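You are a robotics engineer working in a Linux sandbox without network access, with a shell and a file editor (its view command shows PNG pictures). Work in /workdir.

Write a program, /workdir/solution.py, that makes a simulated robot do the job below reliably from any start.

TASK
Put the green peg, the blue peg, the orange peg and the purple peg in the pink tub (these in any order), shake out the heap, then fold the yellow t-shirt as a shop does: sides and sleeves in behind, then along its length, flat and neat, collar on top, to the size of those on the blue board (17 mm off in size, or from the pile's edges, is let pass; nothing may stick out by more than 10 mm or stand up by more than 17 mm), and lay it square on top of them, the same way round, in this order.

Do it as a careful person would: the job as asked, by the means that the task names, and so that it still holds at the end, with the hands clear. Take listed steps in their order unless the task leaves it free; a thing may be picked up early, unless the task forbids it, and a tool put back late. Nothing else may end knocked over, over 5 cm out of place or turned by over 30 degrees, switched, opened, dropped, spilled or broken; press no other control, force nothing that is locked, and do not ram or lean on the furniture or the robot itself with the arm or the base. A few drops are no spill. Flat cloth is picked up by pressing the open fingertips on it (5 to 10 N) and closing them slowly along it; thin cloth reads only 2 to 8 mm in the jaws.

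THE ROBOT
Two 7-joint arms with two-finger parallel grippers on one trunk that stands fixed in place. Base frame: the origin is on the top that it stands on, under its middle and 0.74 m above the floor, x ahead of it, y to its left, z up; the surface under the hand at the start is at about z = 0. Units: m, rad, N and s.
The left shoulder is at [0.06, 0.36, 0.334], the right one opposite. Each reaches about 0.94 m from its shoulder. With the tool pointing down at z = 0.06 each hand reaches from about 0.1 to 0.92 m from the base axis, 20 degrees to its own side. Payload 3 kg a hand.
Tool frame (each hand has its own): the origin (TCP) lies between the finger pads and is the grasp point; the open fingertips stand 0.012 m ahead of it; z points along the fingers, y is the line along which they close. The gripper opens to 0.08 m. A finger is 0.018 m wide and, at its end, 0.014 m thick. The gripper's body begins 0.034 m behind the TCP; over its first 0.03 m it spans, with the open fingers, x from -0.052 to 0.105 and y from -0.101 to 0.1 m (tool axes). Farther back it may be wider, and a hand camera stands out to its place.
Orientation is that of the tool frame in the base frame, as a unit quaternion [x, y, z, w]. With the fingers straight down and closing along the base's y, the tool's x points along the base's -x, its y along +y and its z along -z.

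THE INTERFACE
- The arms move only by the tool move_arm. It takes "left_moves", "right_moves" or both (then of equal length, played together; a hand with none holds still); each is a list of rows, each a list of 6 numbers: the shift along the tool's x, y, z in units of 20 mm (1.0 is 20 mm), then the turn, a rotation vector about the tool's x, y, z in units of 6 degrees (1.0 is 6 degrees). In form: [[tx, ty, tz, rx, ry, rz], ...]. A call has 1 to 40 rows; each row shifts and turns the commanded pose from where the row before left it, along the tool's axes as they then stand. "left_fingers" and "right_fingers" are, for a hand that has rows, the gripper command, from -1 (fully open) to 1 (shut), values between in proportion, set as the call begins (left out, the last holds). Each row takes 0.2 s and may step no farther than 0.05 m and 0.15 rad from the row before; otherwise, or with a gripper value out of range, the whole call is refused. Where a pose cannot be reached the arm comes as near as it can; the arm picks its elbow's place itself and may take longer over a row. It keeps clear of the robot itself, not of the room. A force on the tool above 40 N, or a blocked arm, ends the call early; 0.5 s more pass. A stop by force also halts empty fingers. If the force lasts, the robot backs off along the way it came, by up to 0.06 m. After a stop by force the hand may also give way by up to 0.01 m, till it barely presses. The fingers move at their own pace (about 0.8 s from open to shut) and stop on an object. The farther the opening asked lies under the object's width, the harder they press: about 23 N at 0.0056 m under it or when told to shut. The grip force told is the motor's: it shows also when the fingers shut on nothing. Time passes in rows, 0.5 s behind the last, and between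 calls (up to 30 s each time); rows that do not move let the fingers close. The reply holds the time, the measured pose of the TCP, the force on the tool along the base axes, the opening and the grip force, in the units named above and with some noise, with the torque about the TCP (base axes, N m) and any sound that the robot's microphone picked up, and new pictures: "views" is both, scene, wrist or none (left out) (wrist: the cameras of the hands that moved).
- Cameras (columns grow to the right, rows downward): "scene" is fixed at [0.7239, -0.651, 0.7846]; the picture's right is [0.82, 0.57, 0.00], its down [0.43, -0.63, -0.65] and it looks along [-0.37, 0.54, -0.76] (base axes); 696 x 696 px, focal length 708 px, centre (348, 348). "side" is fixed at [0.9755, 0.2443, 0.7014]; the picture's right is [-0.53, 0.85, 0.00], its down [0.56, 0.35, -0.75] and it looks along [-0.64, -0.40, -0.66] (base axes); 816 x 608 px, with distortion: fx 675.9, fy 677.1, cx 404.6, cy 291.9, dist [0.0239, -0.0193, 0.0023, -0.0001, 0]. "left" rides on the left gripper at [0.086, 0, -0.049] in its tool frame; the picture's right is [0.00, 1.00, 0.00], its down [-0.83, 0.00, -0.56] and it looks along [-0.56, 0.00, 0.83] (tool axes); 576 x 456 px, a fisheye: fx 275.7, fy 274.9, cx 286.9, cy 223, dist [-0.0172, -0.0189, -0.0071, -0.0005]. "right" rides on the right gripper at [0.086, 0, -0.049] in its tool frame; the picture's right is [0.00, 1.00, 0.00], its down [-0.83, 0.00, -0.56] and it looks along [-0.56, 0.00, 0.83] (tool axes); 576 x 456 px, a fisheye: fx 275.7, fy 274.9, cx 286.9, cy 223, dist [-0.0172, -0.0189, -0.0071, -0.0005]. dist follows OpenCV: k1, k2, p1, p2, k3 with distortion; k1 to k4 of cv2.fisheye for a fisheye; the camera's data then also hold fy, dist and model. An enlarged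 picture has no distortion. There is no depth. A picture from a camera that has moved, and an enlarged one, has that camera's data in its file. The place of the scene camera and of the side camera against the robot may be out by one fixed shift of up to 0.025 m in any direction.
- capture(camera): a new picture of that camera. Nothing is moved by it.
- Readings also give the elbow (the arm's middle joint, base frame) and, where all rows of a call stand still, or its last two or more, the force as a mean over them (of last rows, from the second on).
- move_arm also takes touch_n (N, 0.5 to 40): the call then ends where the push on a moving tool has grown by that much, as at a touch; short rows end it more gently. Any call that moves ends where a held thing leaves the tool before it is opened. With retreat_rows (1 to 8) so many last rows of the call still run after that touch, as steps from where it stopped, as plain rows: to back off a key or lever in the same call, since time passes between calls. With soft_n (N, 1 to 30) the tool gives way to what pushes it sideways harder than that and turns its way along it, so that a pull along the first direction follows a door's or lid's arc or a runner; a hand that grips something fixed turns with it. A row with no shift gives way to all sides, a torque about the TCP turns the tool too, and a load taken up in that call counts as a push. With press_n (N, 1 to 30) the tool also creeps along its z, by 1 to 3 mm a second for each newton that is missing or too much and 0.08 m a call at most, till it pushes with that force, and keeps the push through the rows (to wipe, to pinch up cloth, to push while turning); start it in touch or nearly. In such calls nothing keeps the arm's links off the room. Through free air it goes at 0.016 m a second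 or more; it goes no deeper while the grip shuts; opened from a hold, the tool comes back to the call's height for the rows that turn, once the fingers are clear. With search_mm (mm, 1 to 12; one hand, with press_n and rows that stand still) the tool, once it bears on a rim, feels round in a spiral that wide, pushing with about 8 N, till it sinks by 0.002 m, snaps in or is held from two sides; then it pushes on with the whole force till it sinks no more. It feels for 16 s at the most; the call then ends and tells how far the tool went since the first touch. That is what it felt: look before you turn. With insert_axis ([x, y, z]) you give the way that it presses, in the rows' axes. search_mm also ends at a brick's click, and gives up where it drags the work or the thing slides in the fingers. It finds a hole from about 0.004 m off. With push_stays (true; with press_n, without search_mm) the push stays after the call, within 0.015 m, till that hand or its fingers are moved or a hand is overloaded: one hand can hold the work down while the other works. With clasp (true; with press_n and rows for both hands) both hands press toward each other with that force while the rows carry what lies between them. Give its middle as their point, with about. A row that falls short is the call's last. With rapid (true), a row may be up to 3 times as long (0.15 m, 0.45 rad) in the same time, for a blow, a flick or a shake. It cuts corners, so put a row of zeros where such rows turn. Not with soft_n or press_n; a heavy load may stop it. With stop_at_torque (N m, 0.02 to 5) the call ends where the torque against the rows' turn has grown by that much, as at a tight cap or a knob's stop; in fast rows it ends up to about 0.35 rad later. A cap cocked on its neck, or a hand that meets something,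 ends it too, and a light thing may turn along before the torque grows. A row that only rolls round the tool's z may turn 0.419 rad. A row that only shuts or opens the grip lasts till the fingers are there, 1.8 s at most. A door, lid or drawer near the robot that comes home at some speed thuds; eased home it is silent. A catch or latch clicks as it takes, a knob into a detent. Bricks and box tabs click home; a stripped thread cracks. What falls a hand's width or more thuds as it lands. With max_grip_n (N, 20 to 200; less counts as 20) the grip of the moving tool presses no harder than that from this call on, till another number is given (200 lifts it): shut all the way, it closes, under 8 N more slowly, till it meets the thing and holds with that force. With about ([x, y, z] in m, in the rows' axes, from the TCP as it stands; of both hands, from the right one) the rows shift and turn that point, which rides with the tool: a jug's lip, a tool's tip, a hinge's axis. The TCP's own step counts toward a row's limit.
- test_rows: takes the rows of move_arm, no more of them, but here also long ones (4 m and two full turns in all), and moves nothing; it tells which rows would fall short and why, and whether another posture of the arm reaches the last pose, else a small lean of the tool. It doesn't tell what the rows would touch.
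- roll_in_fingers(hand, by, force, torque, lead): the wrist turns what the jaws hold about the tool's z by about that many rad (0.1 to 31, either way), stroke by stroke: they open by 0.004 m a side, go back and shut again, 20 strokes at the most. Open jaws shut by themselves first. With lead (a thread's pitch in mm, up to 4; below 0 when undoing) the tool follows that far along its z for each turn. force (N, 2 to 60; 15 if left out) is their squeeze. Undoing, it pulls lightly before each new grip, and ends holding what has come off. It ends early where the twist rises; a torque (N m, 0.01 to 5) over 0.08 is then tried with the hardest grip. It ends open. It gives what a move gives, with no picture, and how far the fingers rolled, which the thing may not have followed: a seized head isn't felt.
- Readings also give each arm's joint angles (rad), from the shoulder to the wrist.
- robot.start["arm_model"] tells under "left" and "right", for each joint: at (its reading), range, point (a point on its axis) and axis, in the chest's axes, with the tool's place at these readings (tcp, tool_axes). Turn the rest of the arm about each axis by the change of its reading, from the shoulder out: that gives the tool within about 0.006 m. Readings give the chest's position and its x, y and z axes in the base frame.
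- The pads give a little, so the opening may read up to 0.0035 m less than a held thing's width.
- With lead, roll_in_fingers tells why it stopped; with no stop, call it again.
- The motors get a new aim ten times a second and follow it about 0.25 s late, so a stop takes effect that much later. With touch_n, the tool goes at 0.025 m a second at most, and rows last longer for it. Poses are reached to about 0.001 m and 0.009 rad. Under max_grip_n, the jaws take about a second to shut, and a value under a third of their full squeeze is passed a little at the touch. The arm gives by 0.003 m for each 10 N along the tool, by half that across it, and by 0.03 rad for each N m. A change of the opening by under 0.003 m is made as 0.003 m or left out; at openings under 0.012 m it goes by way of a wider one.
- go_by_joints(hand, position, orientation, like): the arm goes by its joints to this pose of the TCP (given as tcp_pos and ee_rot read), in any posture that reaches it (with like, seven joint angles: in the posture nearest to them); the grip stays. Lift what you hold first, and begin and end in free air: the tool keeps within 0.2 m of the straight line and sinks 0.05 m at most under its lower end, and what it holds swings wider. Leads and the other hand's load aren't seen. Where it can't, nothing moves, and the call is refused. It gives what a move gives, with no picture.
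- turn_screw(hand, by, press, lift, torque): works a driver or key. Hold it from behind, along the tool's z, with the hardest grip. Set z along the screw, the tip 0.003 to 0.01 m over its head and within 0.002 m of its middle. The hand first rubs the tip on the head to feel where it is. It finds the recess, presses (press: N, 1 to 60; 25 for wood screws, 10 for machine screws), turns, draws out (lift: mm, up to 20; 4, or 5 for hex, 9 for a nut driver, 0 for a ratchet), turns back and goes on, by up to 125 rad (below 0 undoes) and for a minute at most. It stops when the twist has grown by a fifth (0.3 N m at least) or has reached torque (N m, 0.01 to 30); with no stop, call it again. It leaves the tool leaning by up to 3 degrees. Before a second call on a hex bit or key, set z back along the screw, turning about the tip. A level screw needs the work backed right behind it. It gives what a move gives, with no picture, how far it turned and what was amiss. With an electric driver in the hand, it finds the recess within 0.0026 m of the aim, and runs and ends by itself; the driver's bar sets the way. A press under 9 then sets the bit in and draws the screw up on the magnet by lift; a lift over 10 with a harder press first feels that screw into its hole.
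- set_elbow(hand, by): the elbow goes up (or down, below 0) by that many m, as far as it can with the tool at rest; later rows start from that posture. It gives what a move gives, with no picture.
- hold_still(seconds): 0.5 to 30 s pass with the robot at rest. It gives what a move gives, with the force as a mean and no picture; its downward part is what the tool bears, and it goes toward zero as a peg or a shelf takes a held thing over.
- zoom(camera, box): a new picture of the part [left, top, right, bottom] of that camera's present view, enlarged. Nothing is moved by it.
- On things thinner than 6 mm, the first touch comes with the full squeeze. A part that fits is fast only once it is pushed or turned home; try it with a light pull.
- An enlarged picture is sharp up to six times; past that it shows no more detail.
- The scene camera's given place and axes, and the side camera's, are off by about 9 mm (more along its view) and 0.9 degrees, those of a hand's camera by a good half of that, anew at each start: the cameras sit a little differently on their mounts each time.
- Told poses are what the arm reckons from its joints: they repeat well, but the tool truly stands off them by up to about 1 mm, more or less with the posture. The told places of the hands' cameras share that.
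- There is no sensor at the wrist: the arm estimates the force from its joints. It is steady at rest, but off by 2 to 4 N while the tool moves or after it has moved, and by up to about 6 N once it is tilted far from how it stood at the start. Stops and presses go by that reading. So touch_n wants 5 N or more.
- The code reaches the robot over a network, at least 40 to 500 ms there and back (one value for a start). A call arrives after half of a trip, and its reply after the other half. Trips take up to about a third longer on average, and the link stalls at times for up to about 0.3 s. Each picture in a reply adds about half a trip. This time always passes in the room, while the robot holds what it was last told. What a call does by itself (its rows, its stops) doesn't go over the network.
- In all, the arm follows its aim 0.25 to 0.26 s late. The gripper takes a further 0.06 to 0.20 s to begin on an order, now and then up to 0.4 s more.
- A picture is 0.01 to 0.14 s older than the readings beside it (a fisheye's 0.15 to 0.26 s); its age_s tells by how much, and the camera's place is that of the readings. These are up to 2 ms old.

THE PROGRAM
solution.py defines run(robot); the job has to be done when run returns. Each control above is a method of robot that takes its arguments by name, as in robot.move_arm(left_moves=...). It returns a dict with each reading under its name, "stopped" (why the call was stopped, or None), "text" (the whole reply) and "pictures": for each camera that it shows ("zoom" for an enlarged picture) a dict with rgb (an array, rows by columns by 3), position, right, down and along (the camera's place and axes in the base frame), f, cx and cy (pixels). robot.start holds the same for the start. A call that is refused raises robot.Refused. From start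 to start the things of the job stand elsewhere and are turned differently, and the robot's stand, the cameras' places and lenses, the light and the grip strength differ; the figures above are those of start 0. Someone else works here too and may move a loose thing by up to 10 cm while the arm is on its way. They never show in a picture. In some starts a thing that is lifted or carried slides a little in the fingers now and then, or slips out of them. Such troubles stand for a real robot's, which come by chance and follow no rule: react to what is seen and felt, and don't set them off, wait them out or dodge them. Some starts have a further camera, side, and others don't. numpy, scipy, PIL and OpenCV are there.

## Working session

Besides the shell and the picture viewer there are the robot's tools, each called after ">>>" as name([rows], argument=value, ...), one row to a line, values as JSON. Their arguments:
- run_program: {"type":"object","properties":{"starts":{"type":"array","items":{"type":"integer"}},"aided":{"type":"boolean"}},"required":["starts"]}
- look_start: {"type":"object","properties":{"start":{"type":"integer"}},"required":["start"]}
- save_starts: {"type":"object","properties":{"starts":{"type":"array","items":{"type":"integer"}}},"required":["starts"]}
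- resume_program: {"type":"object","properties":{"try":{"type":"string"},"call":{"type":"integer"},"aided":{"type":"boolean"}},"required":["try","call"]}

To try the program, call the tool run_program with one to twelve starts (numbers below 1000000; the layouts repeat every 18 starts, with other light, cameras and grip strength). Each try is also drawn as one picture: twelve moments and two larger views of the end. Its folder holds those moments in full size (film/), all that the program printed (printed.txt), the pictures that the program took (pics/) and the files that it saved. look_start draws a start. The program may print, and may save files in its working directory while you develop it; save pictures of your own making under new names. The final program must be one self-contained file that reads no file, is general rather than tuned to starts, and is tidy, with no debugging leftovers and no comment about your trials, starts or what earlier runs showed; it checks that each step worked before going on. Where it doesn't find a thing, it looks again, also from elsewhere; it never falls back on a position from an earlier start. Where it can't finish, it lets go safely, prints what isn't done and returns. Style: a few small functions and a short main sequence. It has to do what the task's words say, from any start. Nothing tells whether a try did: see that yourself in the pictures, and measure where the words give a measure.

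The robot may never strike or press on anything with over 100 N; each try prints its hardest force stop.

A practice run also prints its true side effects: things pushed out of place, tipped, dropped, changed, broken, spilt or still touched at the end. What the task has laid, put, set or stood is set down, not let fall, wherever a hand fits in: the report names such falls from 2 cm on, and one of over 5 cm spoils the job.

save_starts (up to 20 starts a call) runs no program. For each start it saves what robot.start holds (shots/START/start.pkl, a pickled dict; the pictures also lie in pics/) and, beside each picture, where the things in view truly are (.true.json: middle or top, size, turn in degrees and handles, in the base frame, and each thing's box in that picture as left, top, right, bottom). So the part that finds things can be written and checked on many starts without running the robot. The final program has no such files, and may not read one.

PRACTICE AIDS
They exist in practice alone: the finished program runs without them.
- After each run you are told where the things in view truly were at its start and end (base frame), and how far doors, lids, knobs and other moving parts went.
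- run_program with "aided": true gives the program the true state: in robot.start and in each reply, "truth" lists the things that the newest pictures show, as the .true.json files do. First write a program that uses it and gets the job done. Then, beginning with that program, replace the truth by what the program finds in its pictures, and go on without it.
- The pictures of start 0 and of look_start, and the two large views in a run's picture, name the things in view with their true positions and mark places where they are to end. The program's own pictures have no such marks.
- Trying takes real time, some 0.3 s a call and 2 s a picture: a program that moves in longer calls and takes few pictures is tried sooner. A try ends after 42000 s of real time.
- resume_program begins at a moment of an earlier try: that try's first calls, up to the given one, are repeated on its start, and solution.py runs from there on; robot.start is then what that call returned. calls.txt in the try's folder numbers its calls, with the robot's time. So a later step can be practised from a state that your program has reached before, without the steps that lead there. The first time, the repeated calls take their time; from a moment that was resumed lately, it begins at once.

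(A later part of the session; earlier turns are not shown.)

View /workdir/dev/v/a.jpg

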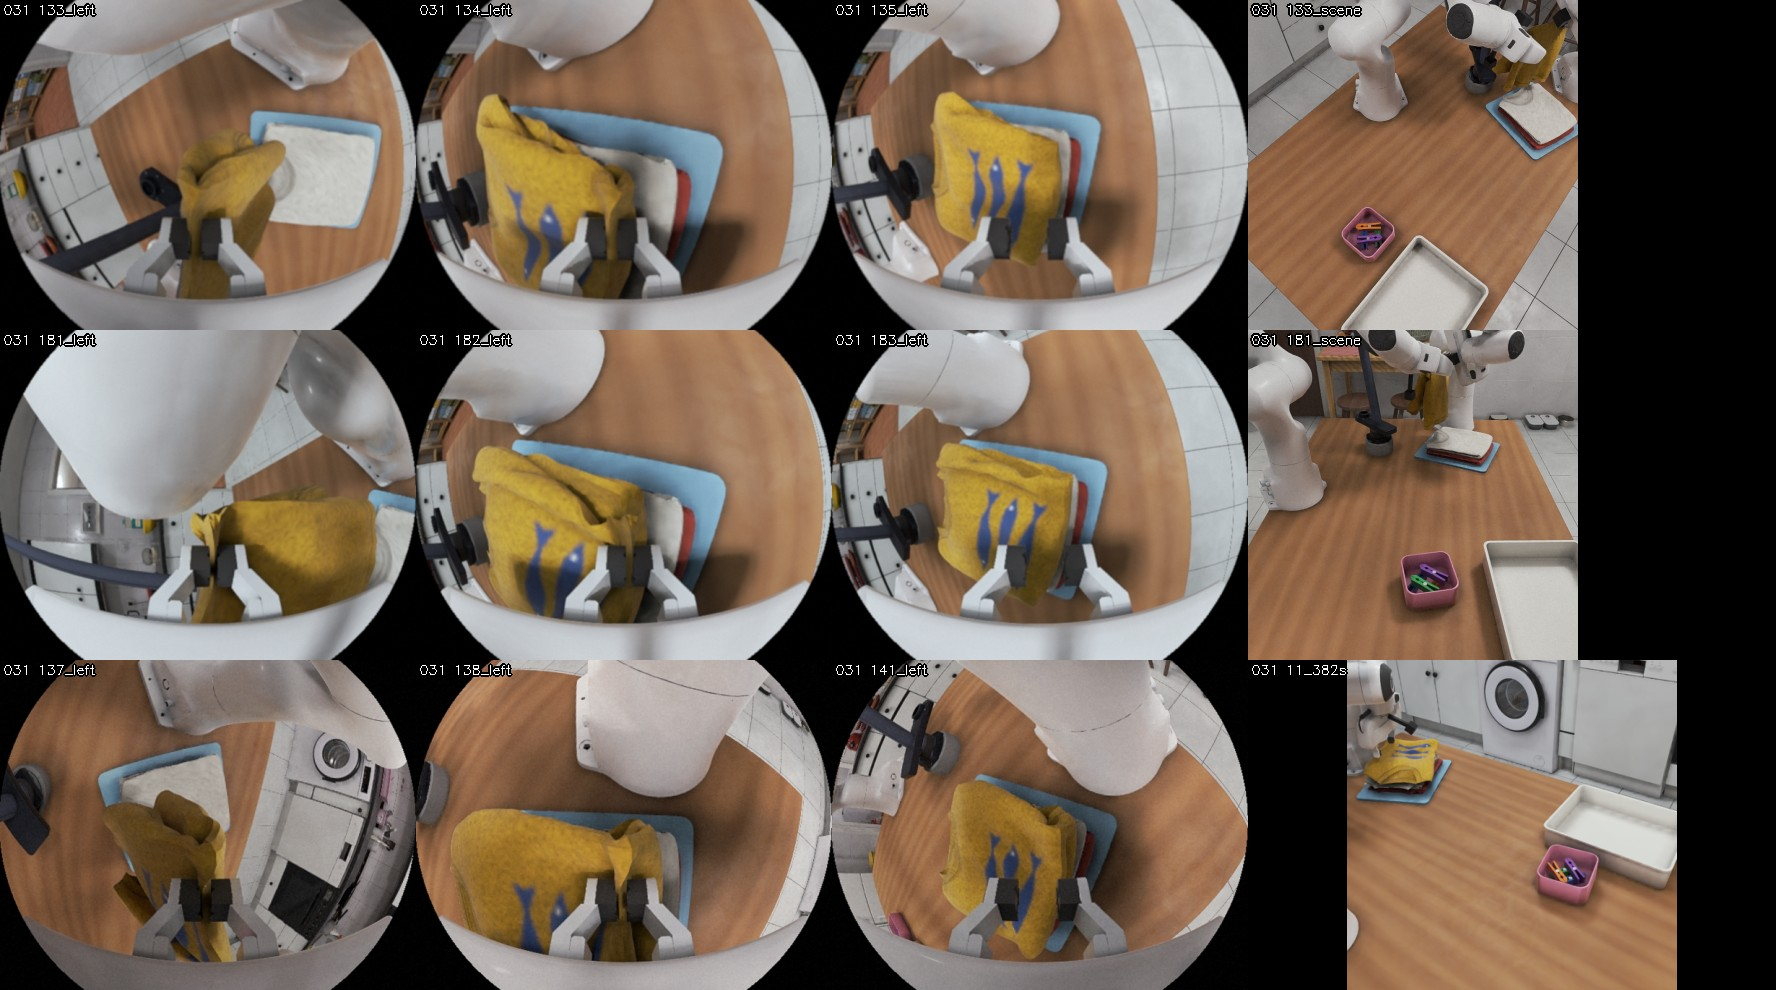

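```bash
cd /workdir; ls; ls dev | head -100; wc -l src/*
```

```text
__pycache__
dev
pics
runs
shots
solution.py
src
start0
cal.py
chroma.py
colstat.py
dry.py
e2.py
e3.py
e4.py
e5.py
e6.py
e7.py
e8.py
ed.py
emb.py
fake.py
fk7.py
geo.pkl
geo.py
geo2.py
lab0.py
lay.py
lib0.py
lib1.py
log.py
looks.py
maps.py
mk.sh
o1.txt
o2.txt
o3.txt
p.out
r0.py
r1.py
r2.py
r3.py
sheet.py
sl.sh
src_v10
src_v11
src_v12
src_v4
src_v5
src_v6
src_v7
src_v8
src_v9
t_5.py
t_ap.py
t_arm.py
t_cal.py
t_cal2.py
t_cr.py
t_d.py
t_d2.py
t_d3.py
t_d4.py
t_emb.py
t_end.py
t_fin.py
t_fit.py
t_fit2.py
t_fit3.py
t_gen.py
t_geo.py
t_hor.py
t_hor2.py
t_hor3.py
t_lay.py
t_looks.py
t_map.py
t_new.py
t_or.py
t_pat.py
t_pinch.py
t_plan.py
t_res.py
t_site.py
t_st.py
t_stack.py
t_step.py
t_strip.py
t_tab.py
t_tmp.py
t_tw.py
t_tw2.py
use.py
v
x1.py
x10.py
x2.py
x20.py
x3.py
x4.py
x5.py
x6.py
x7.py
x8.py
x9.py
  303 src/p1_core.py
  140 src/p2_eyes.py
  114 src/p3_things.py
  164 src/p4_work.py
  115 src/p5_pegs.py
  490 src/p6_cloth.py
 1326 total
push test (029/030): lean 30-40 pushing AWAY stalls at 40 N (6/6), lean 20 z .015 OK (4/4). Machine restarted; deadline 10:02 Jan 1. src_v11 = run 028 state
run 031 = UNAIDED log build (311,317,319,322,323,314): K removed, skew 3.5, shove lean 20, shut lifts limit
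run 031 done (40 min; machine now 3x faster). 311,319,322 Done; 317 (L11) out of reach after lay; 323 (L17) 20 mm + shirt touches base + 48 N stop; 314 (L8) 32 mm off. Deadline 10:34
```

```bash
cd /workdir; cat src/p1_core.py
```

```text
"""Put four pegs in a tub, shake out a t-shirt, fold it and lay it on a pile.

A pose is [x, y, z, yaw, pitch, roll] (m, degrees). With no pitch or roll the fingers point down and close along
yaw + 90, and the hand's camera looks toward yaw; a positive pitch raises the camera's side.
"""
import copy
import itertools
import re
from collections import namedtuple
from contextlib import suppress

import cv2
import numpy as np
from scipy import ndimage
from scipy.optimize import least_squares
from scipy.spatial.transform import Rotation

HANDS = ("left", "right")
SIDES = {"left": 1, "right": -1}
SHOULDER = {"left": np.array([0.06, 0.36, 0.334]), "right": np.array([0.06, -0.36, 0.334])}
WRIST_MIDDLE = {"left": -47, "right": 45}  # yaw, from the arm's bearing, in the middle of the last joint's range
PARK = {"left": np.array([0.3, 0.66, 0.32, 0, 0, 0]), "right": np.array([0.38, -0.58, 0.32, 15, 0, 0])}
DOWN = Rotation.from_quat([0, 1, 0, 0])
LENS = np.array([0.086, 0, -0.049])
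TRAVEL_Z = 0.15
FOLDED = 0.228  # the least distance of a wrist from its shoulder
BOTH_HANDS = 0.915  # the farthest from either shoulder that the two hands can lay a shirt
# Spheres (x, y, z, radius; tool frame) that enclose a gripper and its wrist.
HAND_SPHERES = np.array([[0, y, -0.066, 0.04] for y in (-0.07, -0.025, 0.025, 0.07)]
                        + [[0, 0, z, 0.055] for z in (-0.13, -0.19, -0.25)]
                        + [[0, y, -0.01, 0.025] for y in (-0.025, 0.025)]
                        + [[0.08, 0, -0.06, 0.035], [-0.028, 0, -0.055, 0.03], [-0.058, 0, -0.13, 0.04]])
# The mast and the arms' bases as upright posts with round tops: x, y, height, radius.
POSTS = np.array([[0, 0, 0.05, 0.055], [0, 0, 0.9, 0.03]]
                 + [[0.06, y, *size] for y in (0.36, -0.36) for size in ((0.1, 0.108), (0.36, 0.075))])
# Points on the underside of a gripper's body, camera and fingers.
UNDERSIDE = np.array([[x, y, -0.034] for x in (-0.022, 0.022) for y in np.linspace(-0.101, 0.101, 11)]
                     + [[x, y, -0.06] for x in (-0.032, 0.032) for y in np.linspace(-0.101, 0.101, 5)]
                     + [[x, y, -0.034] for x in (-0.052, 0.05, 0.08, 0.105) for y in (-0.022, 0.022)]
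                     + [[x, y, 0.003] for x in (-0.009, 0.009) for y in (-0.028, 0, 0.028)])


class Trouble(Exception):
    """A step did not go as planned."""


class OutOfReach(Trouble):
    """An arm fell short of where it was sent."""


# ---------------------------------------------------------------- geometry

def heading(degrees):
    return np.stack([np.cos(np.radians(degrees)), np.sin(np.radians(degrees))], -1)


def bearing(vector):
    return np.degrees(np.arctan2(vector[..., 1], vector[..., 0]))


def wrap(degrees):
    return (degrees + 180) % 360 - 180


def near(yaw, other):
    """The same line as yaw, counted nearest to another bearing."""
    return other + wrap(2 * (yaw - other)) / 2


def norm(vectors):
    return np.linalg.norm(vectors, axis=-1)


def unit(vectors):
    return vectors / (norm(vectors)[..., None] + 1e-12)


def pose_at(xy, z, yaw=0.0, pitch=0.0, roll=0.0):
    return np.array([xy[0], xy[1], z, yaw, pitch, roll], float)


def raised(pose, z):
    return pose_at(pose, z, *pose[3:])


def rotation(poses):
    return Rotation.from_euler("ZYX", poses[..., 3:], degrees=True) * DOWN


def on_tool(poses, points):
    """Base coordinates of points that ride with the tool, for each pose."""
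    return poses[:, None, :3] + np.einsum("nij,kj->nki", rotation(poses).as_matrix(), points)


def wrist_turn(hand, poses):
    """How far the last joint stands from the middle of its range."""
    return poses[..., 3] - bearing(poses[..., :2] - SHOULDER[hand][:2]) - WRIST_MIDDLE[hand]


def arm_joints(hand, poses):
    """With the elbow up: the wrist's centre and the elbow, from the shoulder, and the last joint's turn."""
    frames = rotation(poses).as_matrix()
    axis = frames[..., 2]
    flange = poses[:, :3] - 0.207 * axis - SHOULDER[hand]
    forearm = unit(flange * [1, 1, 0]) - [0, 0, 0.3]
    for _ in range(3):
        offset = unit(forearm - axis * np.sum(forearm * axis, 1, keepdims=True))
        wrist = flange - 0.088 * offset
        along = np.clip((norm(wrist) ** 2 - 0.0476) / (2 * norm(wrist)), -0.32, 0.32)[:, None]
        up = unit([0, 0, 1] - unit(wrist) * unit(wrist)[:, 2:])
        elbow = unit(wrist) * along + up * np.sqrt(0.3266 ** 2 - along ** 2)
        forearm = unit(wrist - elbow) + 0.1 * up
    turn = -bearing(-np.einsum("ni,nij->nj", offset, frames)[:, :2] * [1, -1]) - WRIST_MIDDLE[hand]
    return wrist, elbow, wrist_turn(hand, poses) + wrap(turn - wrist_turn(hand, poses))


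def unwound(hand, pose):
    """The same pose with its yaw counted within the last joint's range."""
    turn = arm_joints(hand, pose[None])[2][0]
    return pose + [0, 0, 0, wrap(turn) - turn, 0, 0]


def reach_margin(hand, poses):
    """About how many metres the poses lie inside what the arm reaches."""
    wrist, _, turn = arm_joints(hand, poses)
    return np.min([norm(wrist) - FOLDED, 0.7 - norm(wrist), (155 - abs(turn)) / 500, (78 - abs(poses[:, 4])) / 100], 0)


def arm_spheres(hand, poses):
    """Centres and radii of spheres round the hand and the forearm."""
    wrist, elbow = arm_joints(hand, poses)[:2]
    forearm = SHOULDER[hand] + wrist[:, None] + np.linspace(0, 1, 5)[:, None] * (elbow - wrist)[:, None]
    return (np.concatenate([on_tool(poses, HAND_SPHERES[:, :3]), forearm], 1),
            np.concatenate([HAND_SPHERES[:, 3], [0.075] * 5]))


def arms_apart(paths):
    """The distance between the two arms at each step of their paths."""
    (left, left_radii), (right, right_radii) = (arm_spheres(hand, paths[hand]) for hand in HANDS)
    squares = norm(left)[..., None] ** 2 + norm(right)[:, None] ** 2 - 2 * left @ right.swapaxes(1, 2)
    return (np.sqrt(abs(squares)) - left_radii[:, None] - right_radii).min((1, 2))


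def body_margin(poses):
    """The distance of a gripper from the mast and from the arms' bases."""
    centres = on_tool(poses, HAND_SPHERES[:, :3])[:, :, None]
    offsets = centres - np.concatenate([np.broadcast_to(POSTS[:, :2], centres.shape[:2] + (len(POSTS), 2)),
                                        np.minimum(centres[..., 2:], POSTS[:, 2:3])], -1)
    return (norm(offsets) - POSTS[:, 3] - HAND_SPHERES[:, 3:]).min((1, 2))


def part(ways, first, last=None):
    return {hand: way[first:last] for hand, way in ways.items()}


def interpolate(waypoints, step=0.048, turn=0.145):
    """Rows for each hand from its first waypoint through the others, the hands keeping time."""
    rows = {hand: [] for hand in waypoints}
    for legs in zip(*(zip(way[:-1], way[1:]) for way in waypoints.values())):
        need = max(max(norm(b[:3] - a[:3]) / step, np.radians(np.hypot(*(b - a)[4:]) + abs(b[3] - a[3])) / turn)
                   for a, b in legs)
        for hand, (a, b) in zip(waypoints, legs):
            rows[hand] += list(np.linspace(a, b, max(1, int(np.ceil(need))) + 1)[1:])
    return {hand: np.array(path) for hand, path in rows.items()}


def swing(hand, start, end):
    """Waypoints through free air: up, round the shoulder, and down."""
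    a, b = (np.r_[norm(p[:2] - SHOULDER[hand][:2]), bearing(p[:2] - SHOULDER[hand][:2]), max(p[2], TRAVEL_Z), p[3:]]
            for p in (start, end))
    arc = [pose_at(SHOULDER[hand][:2] + p[0] * heading(p[1]), *p[2:]) for p in np.linspace(a, b, 3)]
    return [start] + arc + [end]


def camera_at(hand, position, yaw, pitch=22):
    """The pose that puts the hand's camera at a position."""
    pose = pose_at(position, position[2], yaw, pitch)
    pose[:3] -= rotation(pose).apply(LENS)
    return unwound(hand, pose)


# ---------------------------------------------------------------- moving

class Arms:
    """The robot's two arms; every move is checked before and after."""

    def __init__(self, robot):
        self.robot, self.state, self.table, self.closed = robot, robot.start, None, set()

    def pose(self, hand):
        angles = (Rotation.from_quat(self.state[hand + "_ee_rot"]) * DOWN.inv()).as_euler("ZYX", degrees=True)
        return unwound(hand, np.r_[self.state[hand + "_tcp_pos"], angles])

    def opening(self, hand):
        return self.state[hand + "_finger_gap"]

    def clear(self, paths):
        """Whether the arms stay apart, or come no closer than at the ends of their paths."""
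        count = len(next(iter(paths.values())))
        gaps = arms_apart({hand: np.vstack([self.pose(hand), paths.get(hand, [self.pose(hand)] * count)]) for hand in HANDS})
        return gaps.min() > min(0.013, gaps[0], gaps[-1]) - 0.003

    def rows(self, paths):
        """Paths of poses as the robot's rows."""
        rows = {}
        for hand, path in paths.items():
            poses = np.vstack([self.pose(hand), path])
            turns = rotation(poses)
            shifts = turns[:-1].inv().apply(np.diff(poses[:, :3], axis=0)) / 0.02
            rows[hand + "_moves"] = np.c_[shifts, (turns[:-1].inv() * turns[1:]).as_rotvec(True) / 6].tolist()
        return rows

    def holds(self, hand):
        return hand in self.closed and self.opening(hand) > 0.0006

    def route(self, waypoints, step=0.048):
        """Rows through waypoints; they rise over things, and bulge where an arm would fold too tightly."""
        paths = interpolate({hand: [self.pose(hand), *way] for hand, way in waypoints.items()}, step)
        for hand, path in paths.items():
            cramp = (FOLDED - norm(arm_joints(hand, path[:-1])[0])).clip(0) if len(path) > 1 else np.zeros(0)
            path[:-1, :2] += 1.2 * cramp[:, None] * unit(path[:-1, :2] - SHOULDER[hand][:2])
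            path[:, 2] -= self.table.headroom(path).clip(None, 0) if self.table else 0
        return interpolate({hand: [self.pose(hand), *path] for hand, path in paths.items()}, 0.049, 0.148)

    def shortfall(self, waypoints):
        """About how far the arms would fall short of waypoints; nothing moves."""
        for step in (0.048, 0.06, 0.08, 0.12, 0.3):
            paths = interpolate({hand: [self.pose(hand), *way] for hand, way in waypoints.items()}, step, 3 * step)
            if all(len(path) <= 40 for path in paths.values()):
                break
        text = self.robot.test_rows(**self.rows(part(paths, 0, 40)))["text"]
        return sum(0.004 * rows.count(",") + float(metres) + 0.1 * float(radians) for rows, metres, radians
                   in re.findall(r"short: row ([\d, ]+).*?by ([\d.]+) m and ([\d.]+) rad", text))

    def raise_elbows(self, hands):
        for hand in hands:
            sag = SHOULDER[hand][2] + arm_joints(hand, self.pose(hand)[None])[1][0, 2] - self.state[hand + "_elbow"][2]
            if sag > 0.035:
                self.state = self.robot.set_elbow(hand=hand, by=float(sag + 0.02))

    def twisted(self, hand):
        return (np.abs(self.state[hand + "_joint angles"])[[2, 4]] > [0.7, 1.2]).any()

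    def untwist(self, hand, goal):
        """Take a hand through free air by its joints, into the plain posture with the elbow up."""
        side, out = SIDES[hand], bearing(goal[:2] - SHOULDER[hand][:2])
        like = np.radians([-side * out, -17, 0, 137, 0, 57, side * (goal[3] - out)])
        with suppress(self.robot.Refused):
            self.state = self.robot.go_by_joints(hand=hand, position=goal[:3].tolist(), like=like.tolist(),
                                                 orientation=rotation(goal).as_quat().tolist())

    def play(self, paths, opening=None, views="none", **options):
        """Run rows of poses, past any that are just out of reach; raise Trouble where the arms don't get there."""
        if opening is not None:
            self.closed = self.closed | set(paths) if opening == 0 else self.closed - set(paths)
        for _ in range(6):
            count = len(next(iter(paths.values())))
            fingers = {hand + "_fingers": float(np.clip(1 - opening / 0.04, -1, 1)) for hand in paths if opening is not None}
            try:
                self.state = self.robot.move_arm(**self.rows(part(paths, 0, 40)), **fingers, **options,
                                                 views=views if count <= 40 else "none")
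            except self.robot.Refused as refusal:
                raise Trouble(f"a move was refused: {refusal}")
            if self.state["stopped"]:
                if "touch_n" in options or opening == 0:
                    return
                raise Trouble(f"a move was stopped: {self.state['stopped']}")
            done = min([int(row) for row in re.findall(r"as far as the arm can: row (\d+)", self.state["text"])] + [count, 40])
            miss = max(norm(self.pose(hand)[:3] - path[done - 1, :3]) for hand, path in paths.items())
            if done == count and miss < 0.012:
                return
            if done == count or miss > 0.03:
                break
            self.raise_elbows(paths)
            paths = interpolate({hand: [self.pose(hand), *path[done:]] for hand, path in paths.items()}, 0.0499, 0.149)
        raise OutOfReach("a place is out of reach")

    def follow(self, waypoints, step=0.048, **options):
        self.play(self.route(waypoints, step), **options)

    def shut(self, hands, **options):
        """Shut the fingers and wait for their grip; if it stays weak, squeeze with all their force."""
        for limit in (options, options, {"max_grip_n": 200}):
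            self.play({hand: np.tile(self.pose(hand), (3, 1)) for hand in hands}, opening=0, **limit)
            if all(self.state[hand + "_grip_force"] > 11 for hand in hands):
                return

    def travel(self, goals, **options):
        """Take empty hands through free air, together or else one after the other."""
        ways = {hand: swing(hand, self.pose(hand), goal) for hand, goal in goals.items()}
        for waits in [None, *ways]:
            timed = {hand: way if waits is None else [way[0]] * 4 + way if hand == waits else way + [way[-1]] * 4
                     for hand, way in ways.items()}
            paths = self.route({hand: way[1:] + [way[-1]] for hand, way in timed.items()})
            if self.clear(paths):
                return self.play(paths, **options)
        if all(goal is PARK[hand] for hand, goal in goals.items()):
            raise Trouble("the arms are in each other's way")
        self.travel(PARK)
        paths = self.route({hand: swing(hand, self.pose(hand), goal)[1:] + [goal] for hand, goal in goals.items()})
        if not self.clear(paths):
            raise Trouble("the arms are in each other's way")
        self.play(paths, **options)
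```

```bash
cd /workdir; cat src/p4_work.py src/p5_pegs.py
```

```text
# ---------------------------------------------------------------- the workplace

Plan = namedtuple("Plan", "ways lack cost")
SURVEY = [{"left": ((0.36, 0.22, 0.70), 0, 18), "right": ((0.36, -0.30, 0.70), 0, 18)},
          {"left": ((0.42, 0.52, 0.50), 20, 22), "right": ((0.46, 0.00, 0.36), 30, 15)},
          {"left": ((0.46, 0.02, 0.36), -30, 15), "right": ((0.33, -0.46, 0.45), -20, 22)},
          {"left": ((0.62, 0.12, 0.42), -180, 20), "right": ((0.46, -0.50, 0.42), 90, 18)},
          {"left": ((0.44, 0.40, 0.45), -90, 12), "right": ((0.66, -0.16, 0.42), 180, 20)}]


def margins(table, paths):
    """For each step of the hands' paths, how far it is from each thing that limits it."""
    limits = [(arms_apart(paths) - 0.008) / 3] if len(paths) == 2 else []
    for hand, poses in paths.items():
        limits += [reach_margin(hand, poses), body_margin(poses), table.headroom(poses)]
    return np.stack(limits, -1)


def tilted(table, ways, grasps, spare):
    """Tilt the waypoints as little and as smoothly as lets the arms reach them and keep clear.

    Grasps tells, by waypoint, how firmly its yaw, pitch and roll are held."""
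    poses = np.stack(list(ways.values()), 1)
    count, size = len(poses), 3 * len(ways)
    blend = np.array([np.interp(np.arange(0, count - 0.9, 0.5), range(count), row) for row in np.eye(count)]).T
    samples = np.einsum("sn,nhk->shk", blend, poses)
    held = np.tile([0.06, 0.025, 0.025], (count, len(ways)))
    for index, firmness in grasps.items():
        held[index] = np.ravel([np.broadcast_to(value, len(ways)) for value in firmness], "F")
    smooth = np.diff(np.eye(count), axis=0) * 0.004 / (0.015 + norm(np.diff(poses[:, 0, :3], axis=0)))[:, None]
    stiffness = np.vstack([np.diag(held.ravel()), np.kron(smooth, np.eye(size))])

    def lacks(tilts, probes=np.zeros((1, size))):
        probed = np.tile(samples, (len(probes), 1, 1))
        probed[..., 3:] += (blend @ tilts.reshape(count, size) + probes[:, None]).reshape(len(probed), -1, 3)
        return 1000 * (spare - margins(table, dict(zip(ways, probed.swapaxes(0, 1))))).clip(0).reshape(len(probes), len(blend), -1)

    def slopes(tilts):
        probed = lacks(tilts, 0.2 * np.eye(size + 1, size))
        return np.vstack([np.einsum("vsk,sn->sknv", (probed[:-1] - probed[-1]) / 0.2, blend).reshape(-1, tilts.size), stiffness])

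    fit = least_squares(lambda tilts: np.r_[lacks(tilts).ravel(), stiffness @ tilts], np.zeros(count * size), slopes,
                        x_scale=15, ftol=1e-3, max_nfev=60)
    poses[..., 3:] += fit.x.reshape(count, -1, 3)
    ways = dict(zip(ways, poses.swapaxes(0, 1)))
    between = min(body_margin(path).min() for path in interpolate(ways, 0.02).values())
    return Plan(ways, max(lacks(fit.x).max() / 1000 - spare, -between - 0.005, 0), fit.cost)


def fitted(table, ways, grasps, spare=0.005):
    """Plans, the best first, for either way round of each hand on waypoints that fix only the line of closing."""
    turned = {}
    for hand, way in ways.items():
        both = [np.array(way), np.array(way) * [1, 1, 1, 1, -1, -1] + [0, 0, 0, 180, 0, 0]]
        both = [way - [0, 0, 0, 360 * np.round(wrist_turn(hand, way).mean() / 360), 0, 0] for way in both]
        turns = [abs(wrist_turn(hand, way)).max() for way in both]
        turned[hand] = [both[i] for i in np.argsort(turns) if turns[i] <= max(175, min(turns))]
    plans = [tilted(table, dict(zip(ways, choice)), grasps, spare) for choice in itertools.product(*turned.values())]
    return sorted(plans, key=lambda plan: round(plan.cost))


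def either_hand(table, way, grasps):
    """Plans for one hand or the other, the one with the most to spare first."""
    return sorted((plan for hand in HANDS for plan in fitted(table, {hand: way}, grasps)), key=lambda plan: (
        round(plan.cost), -min(reach_margin(hand, poses).min() for hand, poses in plan.ways.items())))


class Work:
    """The arms, the cameras, and what is known of the table."""

    def __init__(self, robot):
        self.robot, self.arms, self.eyes = robot, Arms(robot), Eyes()
        self.pile, self.pushed_from = None, None

    @property
    def table(self):
        return self.arms.table

    def survey(self, stations):
        """Pictures from both hands at each station."""
        views = []
        for station in stations:
            self.arms.travel({hand: camera_at(hand, *place) for hand, place in station.items()}, views="wrist")
            views += [self.eyes.view(self.arms.state, hand) for hand in HANDS]
        return views

    def go(self, goals, **options):
        """Take these hands to their goals, and the other one out of the way."""
        arms = self.arms
        try:
            arms.travel({**PARK, **goals}, **options)
        except OutOfReach:
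            for hand in HANDS:
                with suppress(OutOfReach):
                    arms.follow({hand: [raised(arms.pose(hand), max(arms.pose(hand)[2], 0.25))]})
                if arms.pose(hand)[2] > 0.2:
                    arms.untwist(hand, PARK[hand])
            arms.travel({**PARK, **goals}, **options)

    def look(self, middle, half=0.3, z=0.5):
        """An enlarged picture from over a place."""
        stands = [(hand, camera_at(hand, np.r_[middle + 0.03 * heading(yaw), z], yaw))
                  for hand in sorted(HANDS, key=lambda hand: abs(norm(middle - SHOULDER[hand][:2]) - 0.45))
                  for yaw in bearing(middle - SHOULDER[hand][:2]) + np.array([0, -30, 30, -60, 60, -90, 90])]
        hand, pose = max(stands, key=lambda stand: margins(self.table, {
            hand: pose[None] for hand, pose in [*PARK.items(), stand]}).min().clip(None, 0.02))
        self.go({hand: pose}, views="wrist")
        view = self.eyes.view(self.arms.state, hand)
        rim = view.pixels(np.c_[middle + half * heading(np.arange(0, 360, 15)), np.zeros(24)])
        rim = rim[rim[:, 0] > -99].clip(0, view.grey.shape[::-1])
        box = [*np.floor(rim.min(0)).astype(int).tolist(), *np.ceil(rim.max(0)).astype(int).tolist()]
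        view = View(self.eyes, hand, self.robot.zoom(camera=hand, box=box)["pictures"]["zoom"], view.tool)
        for hand in filter(self.arms.twisted, HANDS):
            self.arms.untwist(hand, PARK[hand])
        return view

    def let_go(self):
        """Set what the hands hold down on a free place near by, open them, and raise them."""
        arms = self.arms
        held = {hand: arms.pose(hand) for hand in HANDS if arms.holds(hand)}
        with suppress(Trouble):
            if held and self.table and min(pose[2] for pose in held.values()) > 0.035:
                middle, free = np.mean(list(held.values()), 0), TABLE[self.table.room > 0.7 * self.table.room.max()]
                shift, z = free[np.argmin(norm(free - middle[:2]))] - middle[:2], max(middle[2], TRAVEL_Z)
                over = {hand: pose_at(pose[:2] + shift, z, *pose[3:]) for hand, pose in held.items()}
                arms.follow({hand: [raised(held[hand], z), pose, raised(pose, 0.05)] for hand, pose in over.items()})
                arms.follow({hand: [raised(pose, 0.021)] for hand, pose in over.items()}, touch_n=8)
        for hand in held:
            with suppress(Trouble):
                arms.follow({hand: [arms.pose(hand)] * 3}, opening=0.035)
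        for hand in HANDS:
            with suppress(Trouble):
                if arms.pose(hand)[2] < TRAVEL_Z - 0.01:
                    arms.follow({hand: [raised(arms.pose(hand), TRAVEL_Z)]})

    def ready(self, plan, opening):
        """Go to a plan's beginning; gives how far the arms would fall short from there."""
        try:
            self.go({hand: way[0] for hand, way in plan.ways.items()}, opening=opening)
        except Trouble:
            return 1
        self.arms.raise_elbows(plan.ways)
        return self.arms.shortfall(plan.ways)

    def approach(self, plans, opening, leeway=0.002):
        """Go to the beginning of the first plan that has room and is in reach, else of the nearest miss; gives its ways."""
        tight, tried = [], []
        for plan in plans:
            if plan.lack > leeway:
                tight.append(plan)
            elif len(tried) < 4:
                tried.append((self.ready(plan, opening), plan))
                if tried[-1][0] < 0.004:
                    return plan.ways
        for plan in sorted((plan for plan in tight if plan.lack < 0.025), key=lambda plan: plan.lack)[:3]:
            tried.append((self.ready(plan, opening), plan))
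            if tried[-1][0] < 0.004:
                return plan.ways
        shortfall, plan = min(tried, key=lambda entry: entry[0], default=(1, None))
        if shortfall > 0.03 or plan is not tried[-1][1] and self.ready(plan, opening) > 0.03:
            raise Trouble("there is no room for the hands")
        return plan.ways


# ---------------------------------------------------------------- the pegs

PEGS = ("green", "blue", "orange", "purple")


def sightings_of(views, colour):
    """The sightings (view, middle, bearing) of a peg at the place that most views agree on."""
    found = [(view, *peg) for view in views for peg in pegs_in(view, colour, TABLE)]
    groups = [[other for other in found if norm(other[1] - one[1]) < 0.03] for one in reversed(found)]
    return max(groups, key=len, default=[])


def loose_pegs(views):
    """Middle and bearing of each peg on the table, from the nearest view."""
    seen = {colour: sightings_of(views, colour) for colour in PEGS}
    return {colour: min(found, key=lambda s: norm(s[0].mount()[0][:2] - s[1]))[1:] for colour, found in seen.items() if found}


def peg_way(work, peg, tub, slot):
    """The hand that does it best, and its way: over the peg, at it, up, high over the tub, and just over it."""
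    (middle, along), (centre, side) = peg, tub
    across = side + 45 + 90 * (slot // 2)
    place, plans = centre + heading(across) * (0.016, -0.016)[slot % 2], []
    for yaw in sorted(along + (across - 90 - along) % 180 - np.array([0, 180]), key=lambda yaw: abs(yaw - along)):
        way = [pose_at(middle, z, along) for z in (0.09, 0.018, 0.11)] + [pose_at(place, z, yaw) for z in (0.26, 0.078)]
        plans += either_hand(work.table, way, {0: (2, 0.04, 0.05), 1: (2, 0.04, 0.1), 4: (2, 0.04, 0.2)})
        if plans[0].cost < 0.5:
            break
    (hand, way), = min(plans, key=lambda plan: round(plan.cost)).ways.items()
    way[1, 2] += 0.025 * abs(np.sin(np.radians(way[1, 5])))
    return hand, way


def close_look(view, colour, peg):
    """Where a peg lies in a view from close by; glare may leave only its shape to go by."""
    found = pegs_in(view, colour, grid_about(peg[0], 0.17))
    if not found and not np.nanmean(view.shows(grid_about(peg[0], [0.028, 0.006], peg[1]), PEG_Z, "table")) < 0.5:
        raise Trouble(f"the {colour} peg has gone from its place")
    return found[0] if found else peg


def take_peg(work, colour, peg, tub, slot):
    """Look at a peg from close by and pick it up; gives the hand and its way."""
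    arms = work.arms
    for _ in range(3):
        hand, way = peg_way(work, peg, tub, slot)
        work.go({hand: way[0]}, opening=0.04, views="wrist")
        seen = close_look(work.eyes.view(arms.state, hand), colour, peg)
        shift, turn, peg = seen[0] - peg[0], near(seen[1], peg[1]) - peg[1], seen
        if norm(shift) < 0.012 and abs(turn) < 15:
            break
    else:
        raise Trouble(f"the {colour} peg doesn't lie still")
    way[:3] += [*shift, 0, turn, 0, 0]
    arms.follow({hand: [way[0], raised(way[1], 0.04)]})
    arms.follow({hand: [way[1]]}, touch_n=10)
    if arms.pose(hand)[2] > way[1, 2] + 0.006:
        raise Trouble(f"something is in the way of the {colour} peg")
    arms.shut([hand])
    if not 0.012 < arms.opening(hand) < 0.024:
        raise Trouble(f"the {colour} peg isn't in the fingers")
    return hand, way


def tub_under(work, hand, way, tub):
    """Follow a way to over the tub and look at it, from higher up if it isn't there."""
    for lead in (way, [raised(way[-1], 0.45)]):
        work.arms.follow({hand: [*lead, lead[-1]]}, views="wrist")
        seen = find_tub([work.eyes.view(work.arms.state, hand)], grid_about(tub[0], 0.25))
        if seen:
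            return seen[0], tub[1] + wrap(4 * (seen[1] - tub[1])) / 4
    raise Trouble("the tub has gone from its place")


def put_peg(work, colour, peg, tub, slot):
    """Move one peg into the tub; gives where the tub was seen."""
    arms = work.arms
    hand, way = take_peg(work, colour, peg, tub, slot)
    seen = tub_under(work, hand, way[2:4], tub)
    over = way[4] + [*(seen[0] - tub[0]), 0, seen[1] - tub[1], 0, 0]
    work.table.add(inside(TABLE, seen[0], 0.12, seen[1]), 0.057)
    arms.follow({hand: [raised(over, 0.12), over]})
    if arms.opening(hand) < 0.012:
        raise Trouble(f"the {colour} peg has slipped out")
    arms.play(interpolate({hand: [arms.pose(hand), raised(over, (0.03, 0.042)[slot // 2])]}), touch_n=8)
    if arms.pose(hand)[2] > 0.06:
        raise Trouble("the tub has gone from its place")
    arms.play(interpolate({hand: [arms.pose(hand)] * 5 + [raised(over, 0.12)]}), opening=arms.opening(hand) + 0.008)
    return seen


def put_pegs_away(work):
    """Put the pegs in the tub; gives the last views of the table, and the pegs that are not in."""
    views = work.survey(SURVEY)
    work.eyes.calibrate([(view, colour, middle) for colour in PEGS for view, middle, _ in sightings_of(views, colour)])
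    placed, loose, order = set(), loose_pegs(views), list(PEGS)
    for _ in range(7):
        work.arms.table, tub = Table(views), find_tub(views)
        for colour in [colour for colour in order if colour in loose and tub]:
            try:
                tub = put_peg(work, colour, loose[colour], tub, len(placed))
                placed.add(colour)
            except Trouble as trouble:
                print(f"Looking again: {trouble}.")
                order.sort(key=colour.__eq__)
                work.let_go()
                break
        views = work.survey(SURVEY[2::-1] if len(placed) == len(PEGS) else SURVEY[::-1])
        loose = loose_pegs(views)
        placed -= set(loose)
        if not loose and tub:
            break
    return views, [colour for colour in PEGS if colour not in placed]
```

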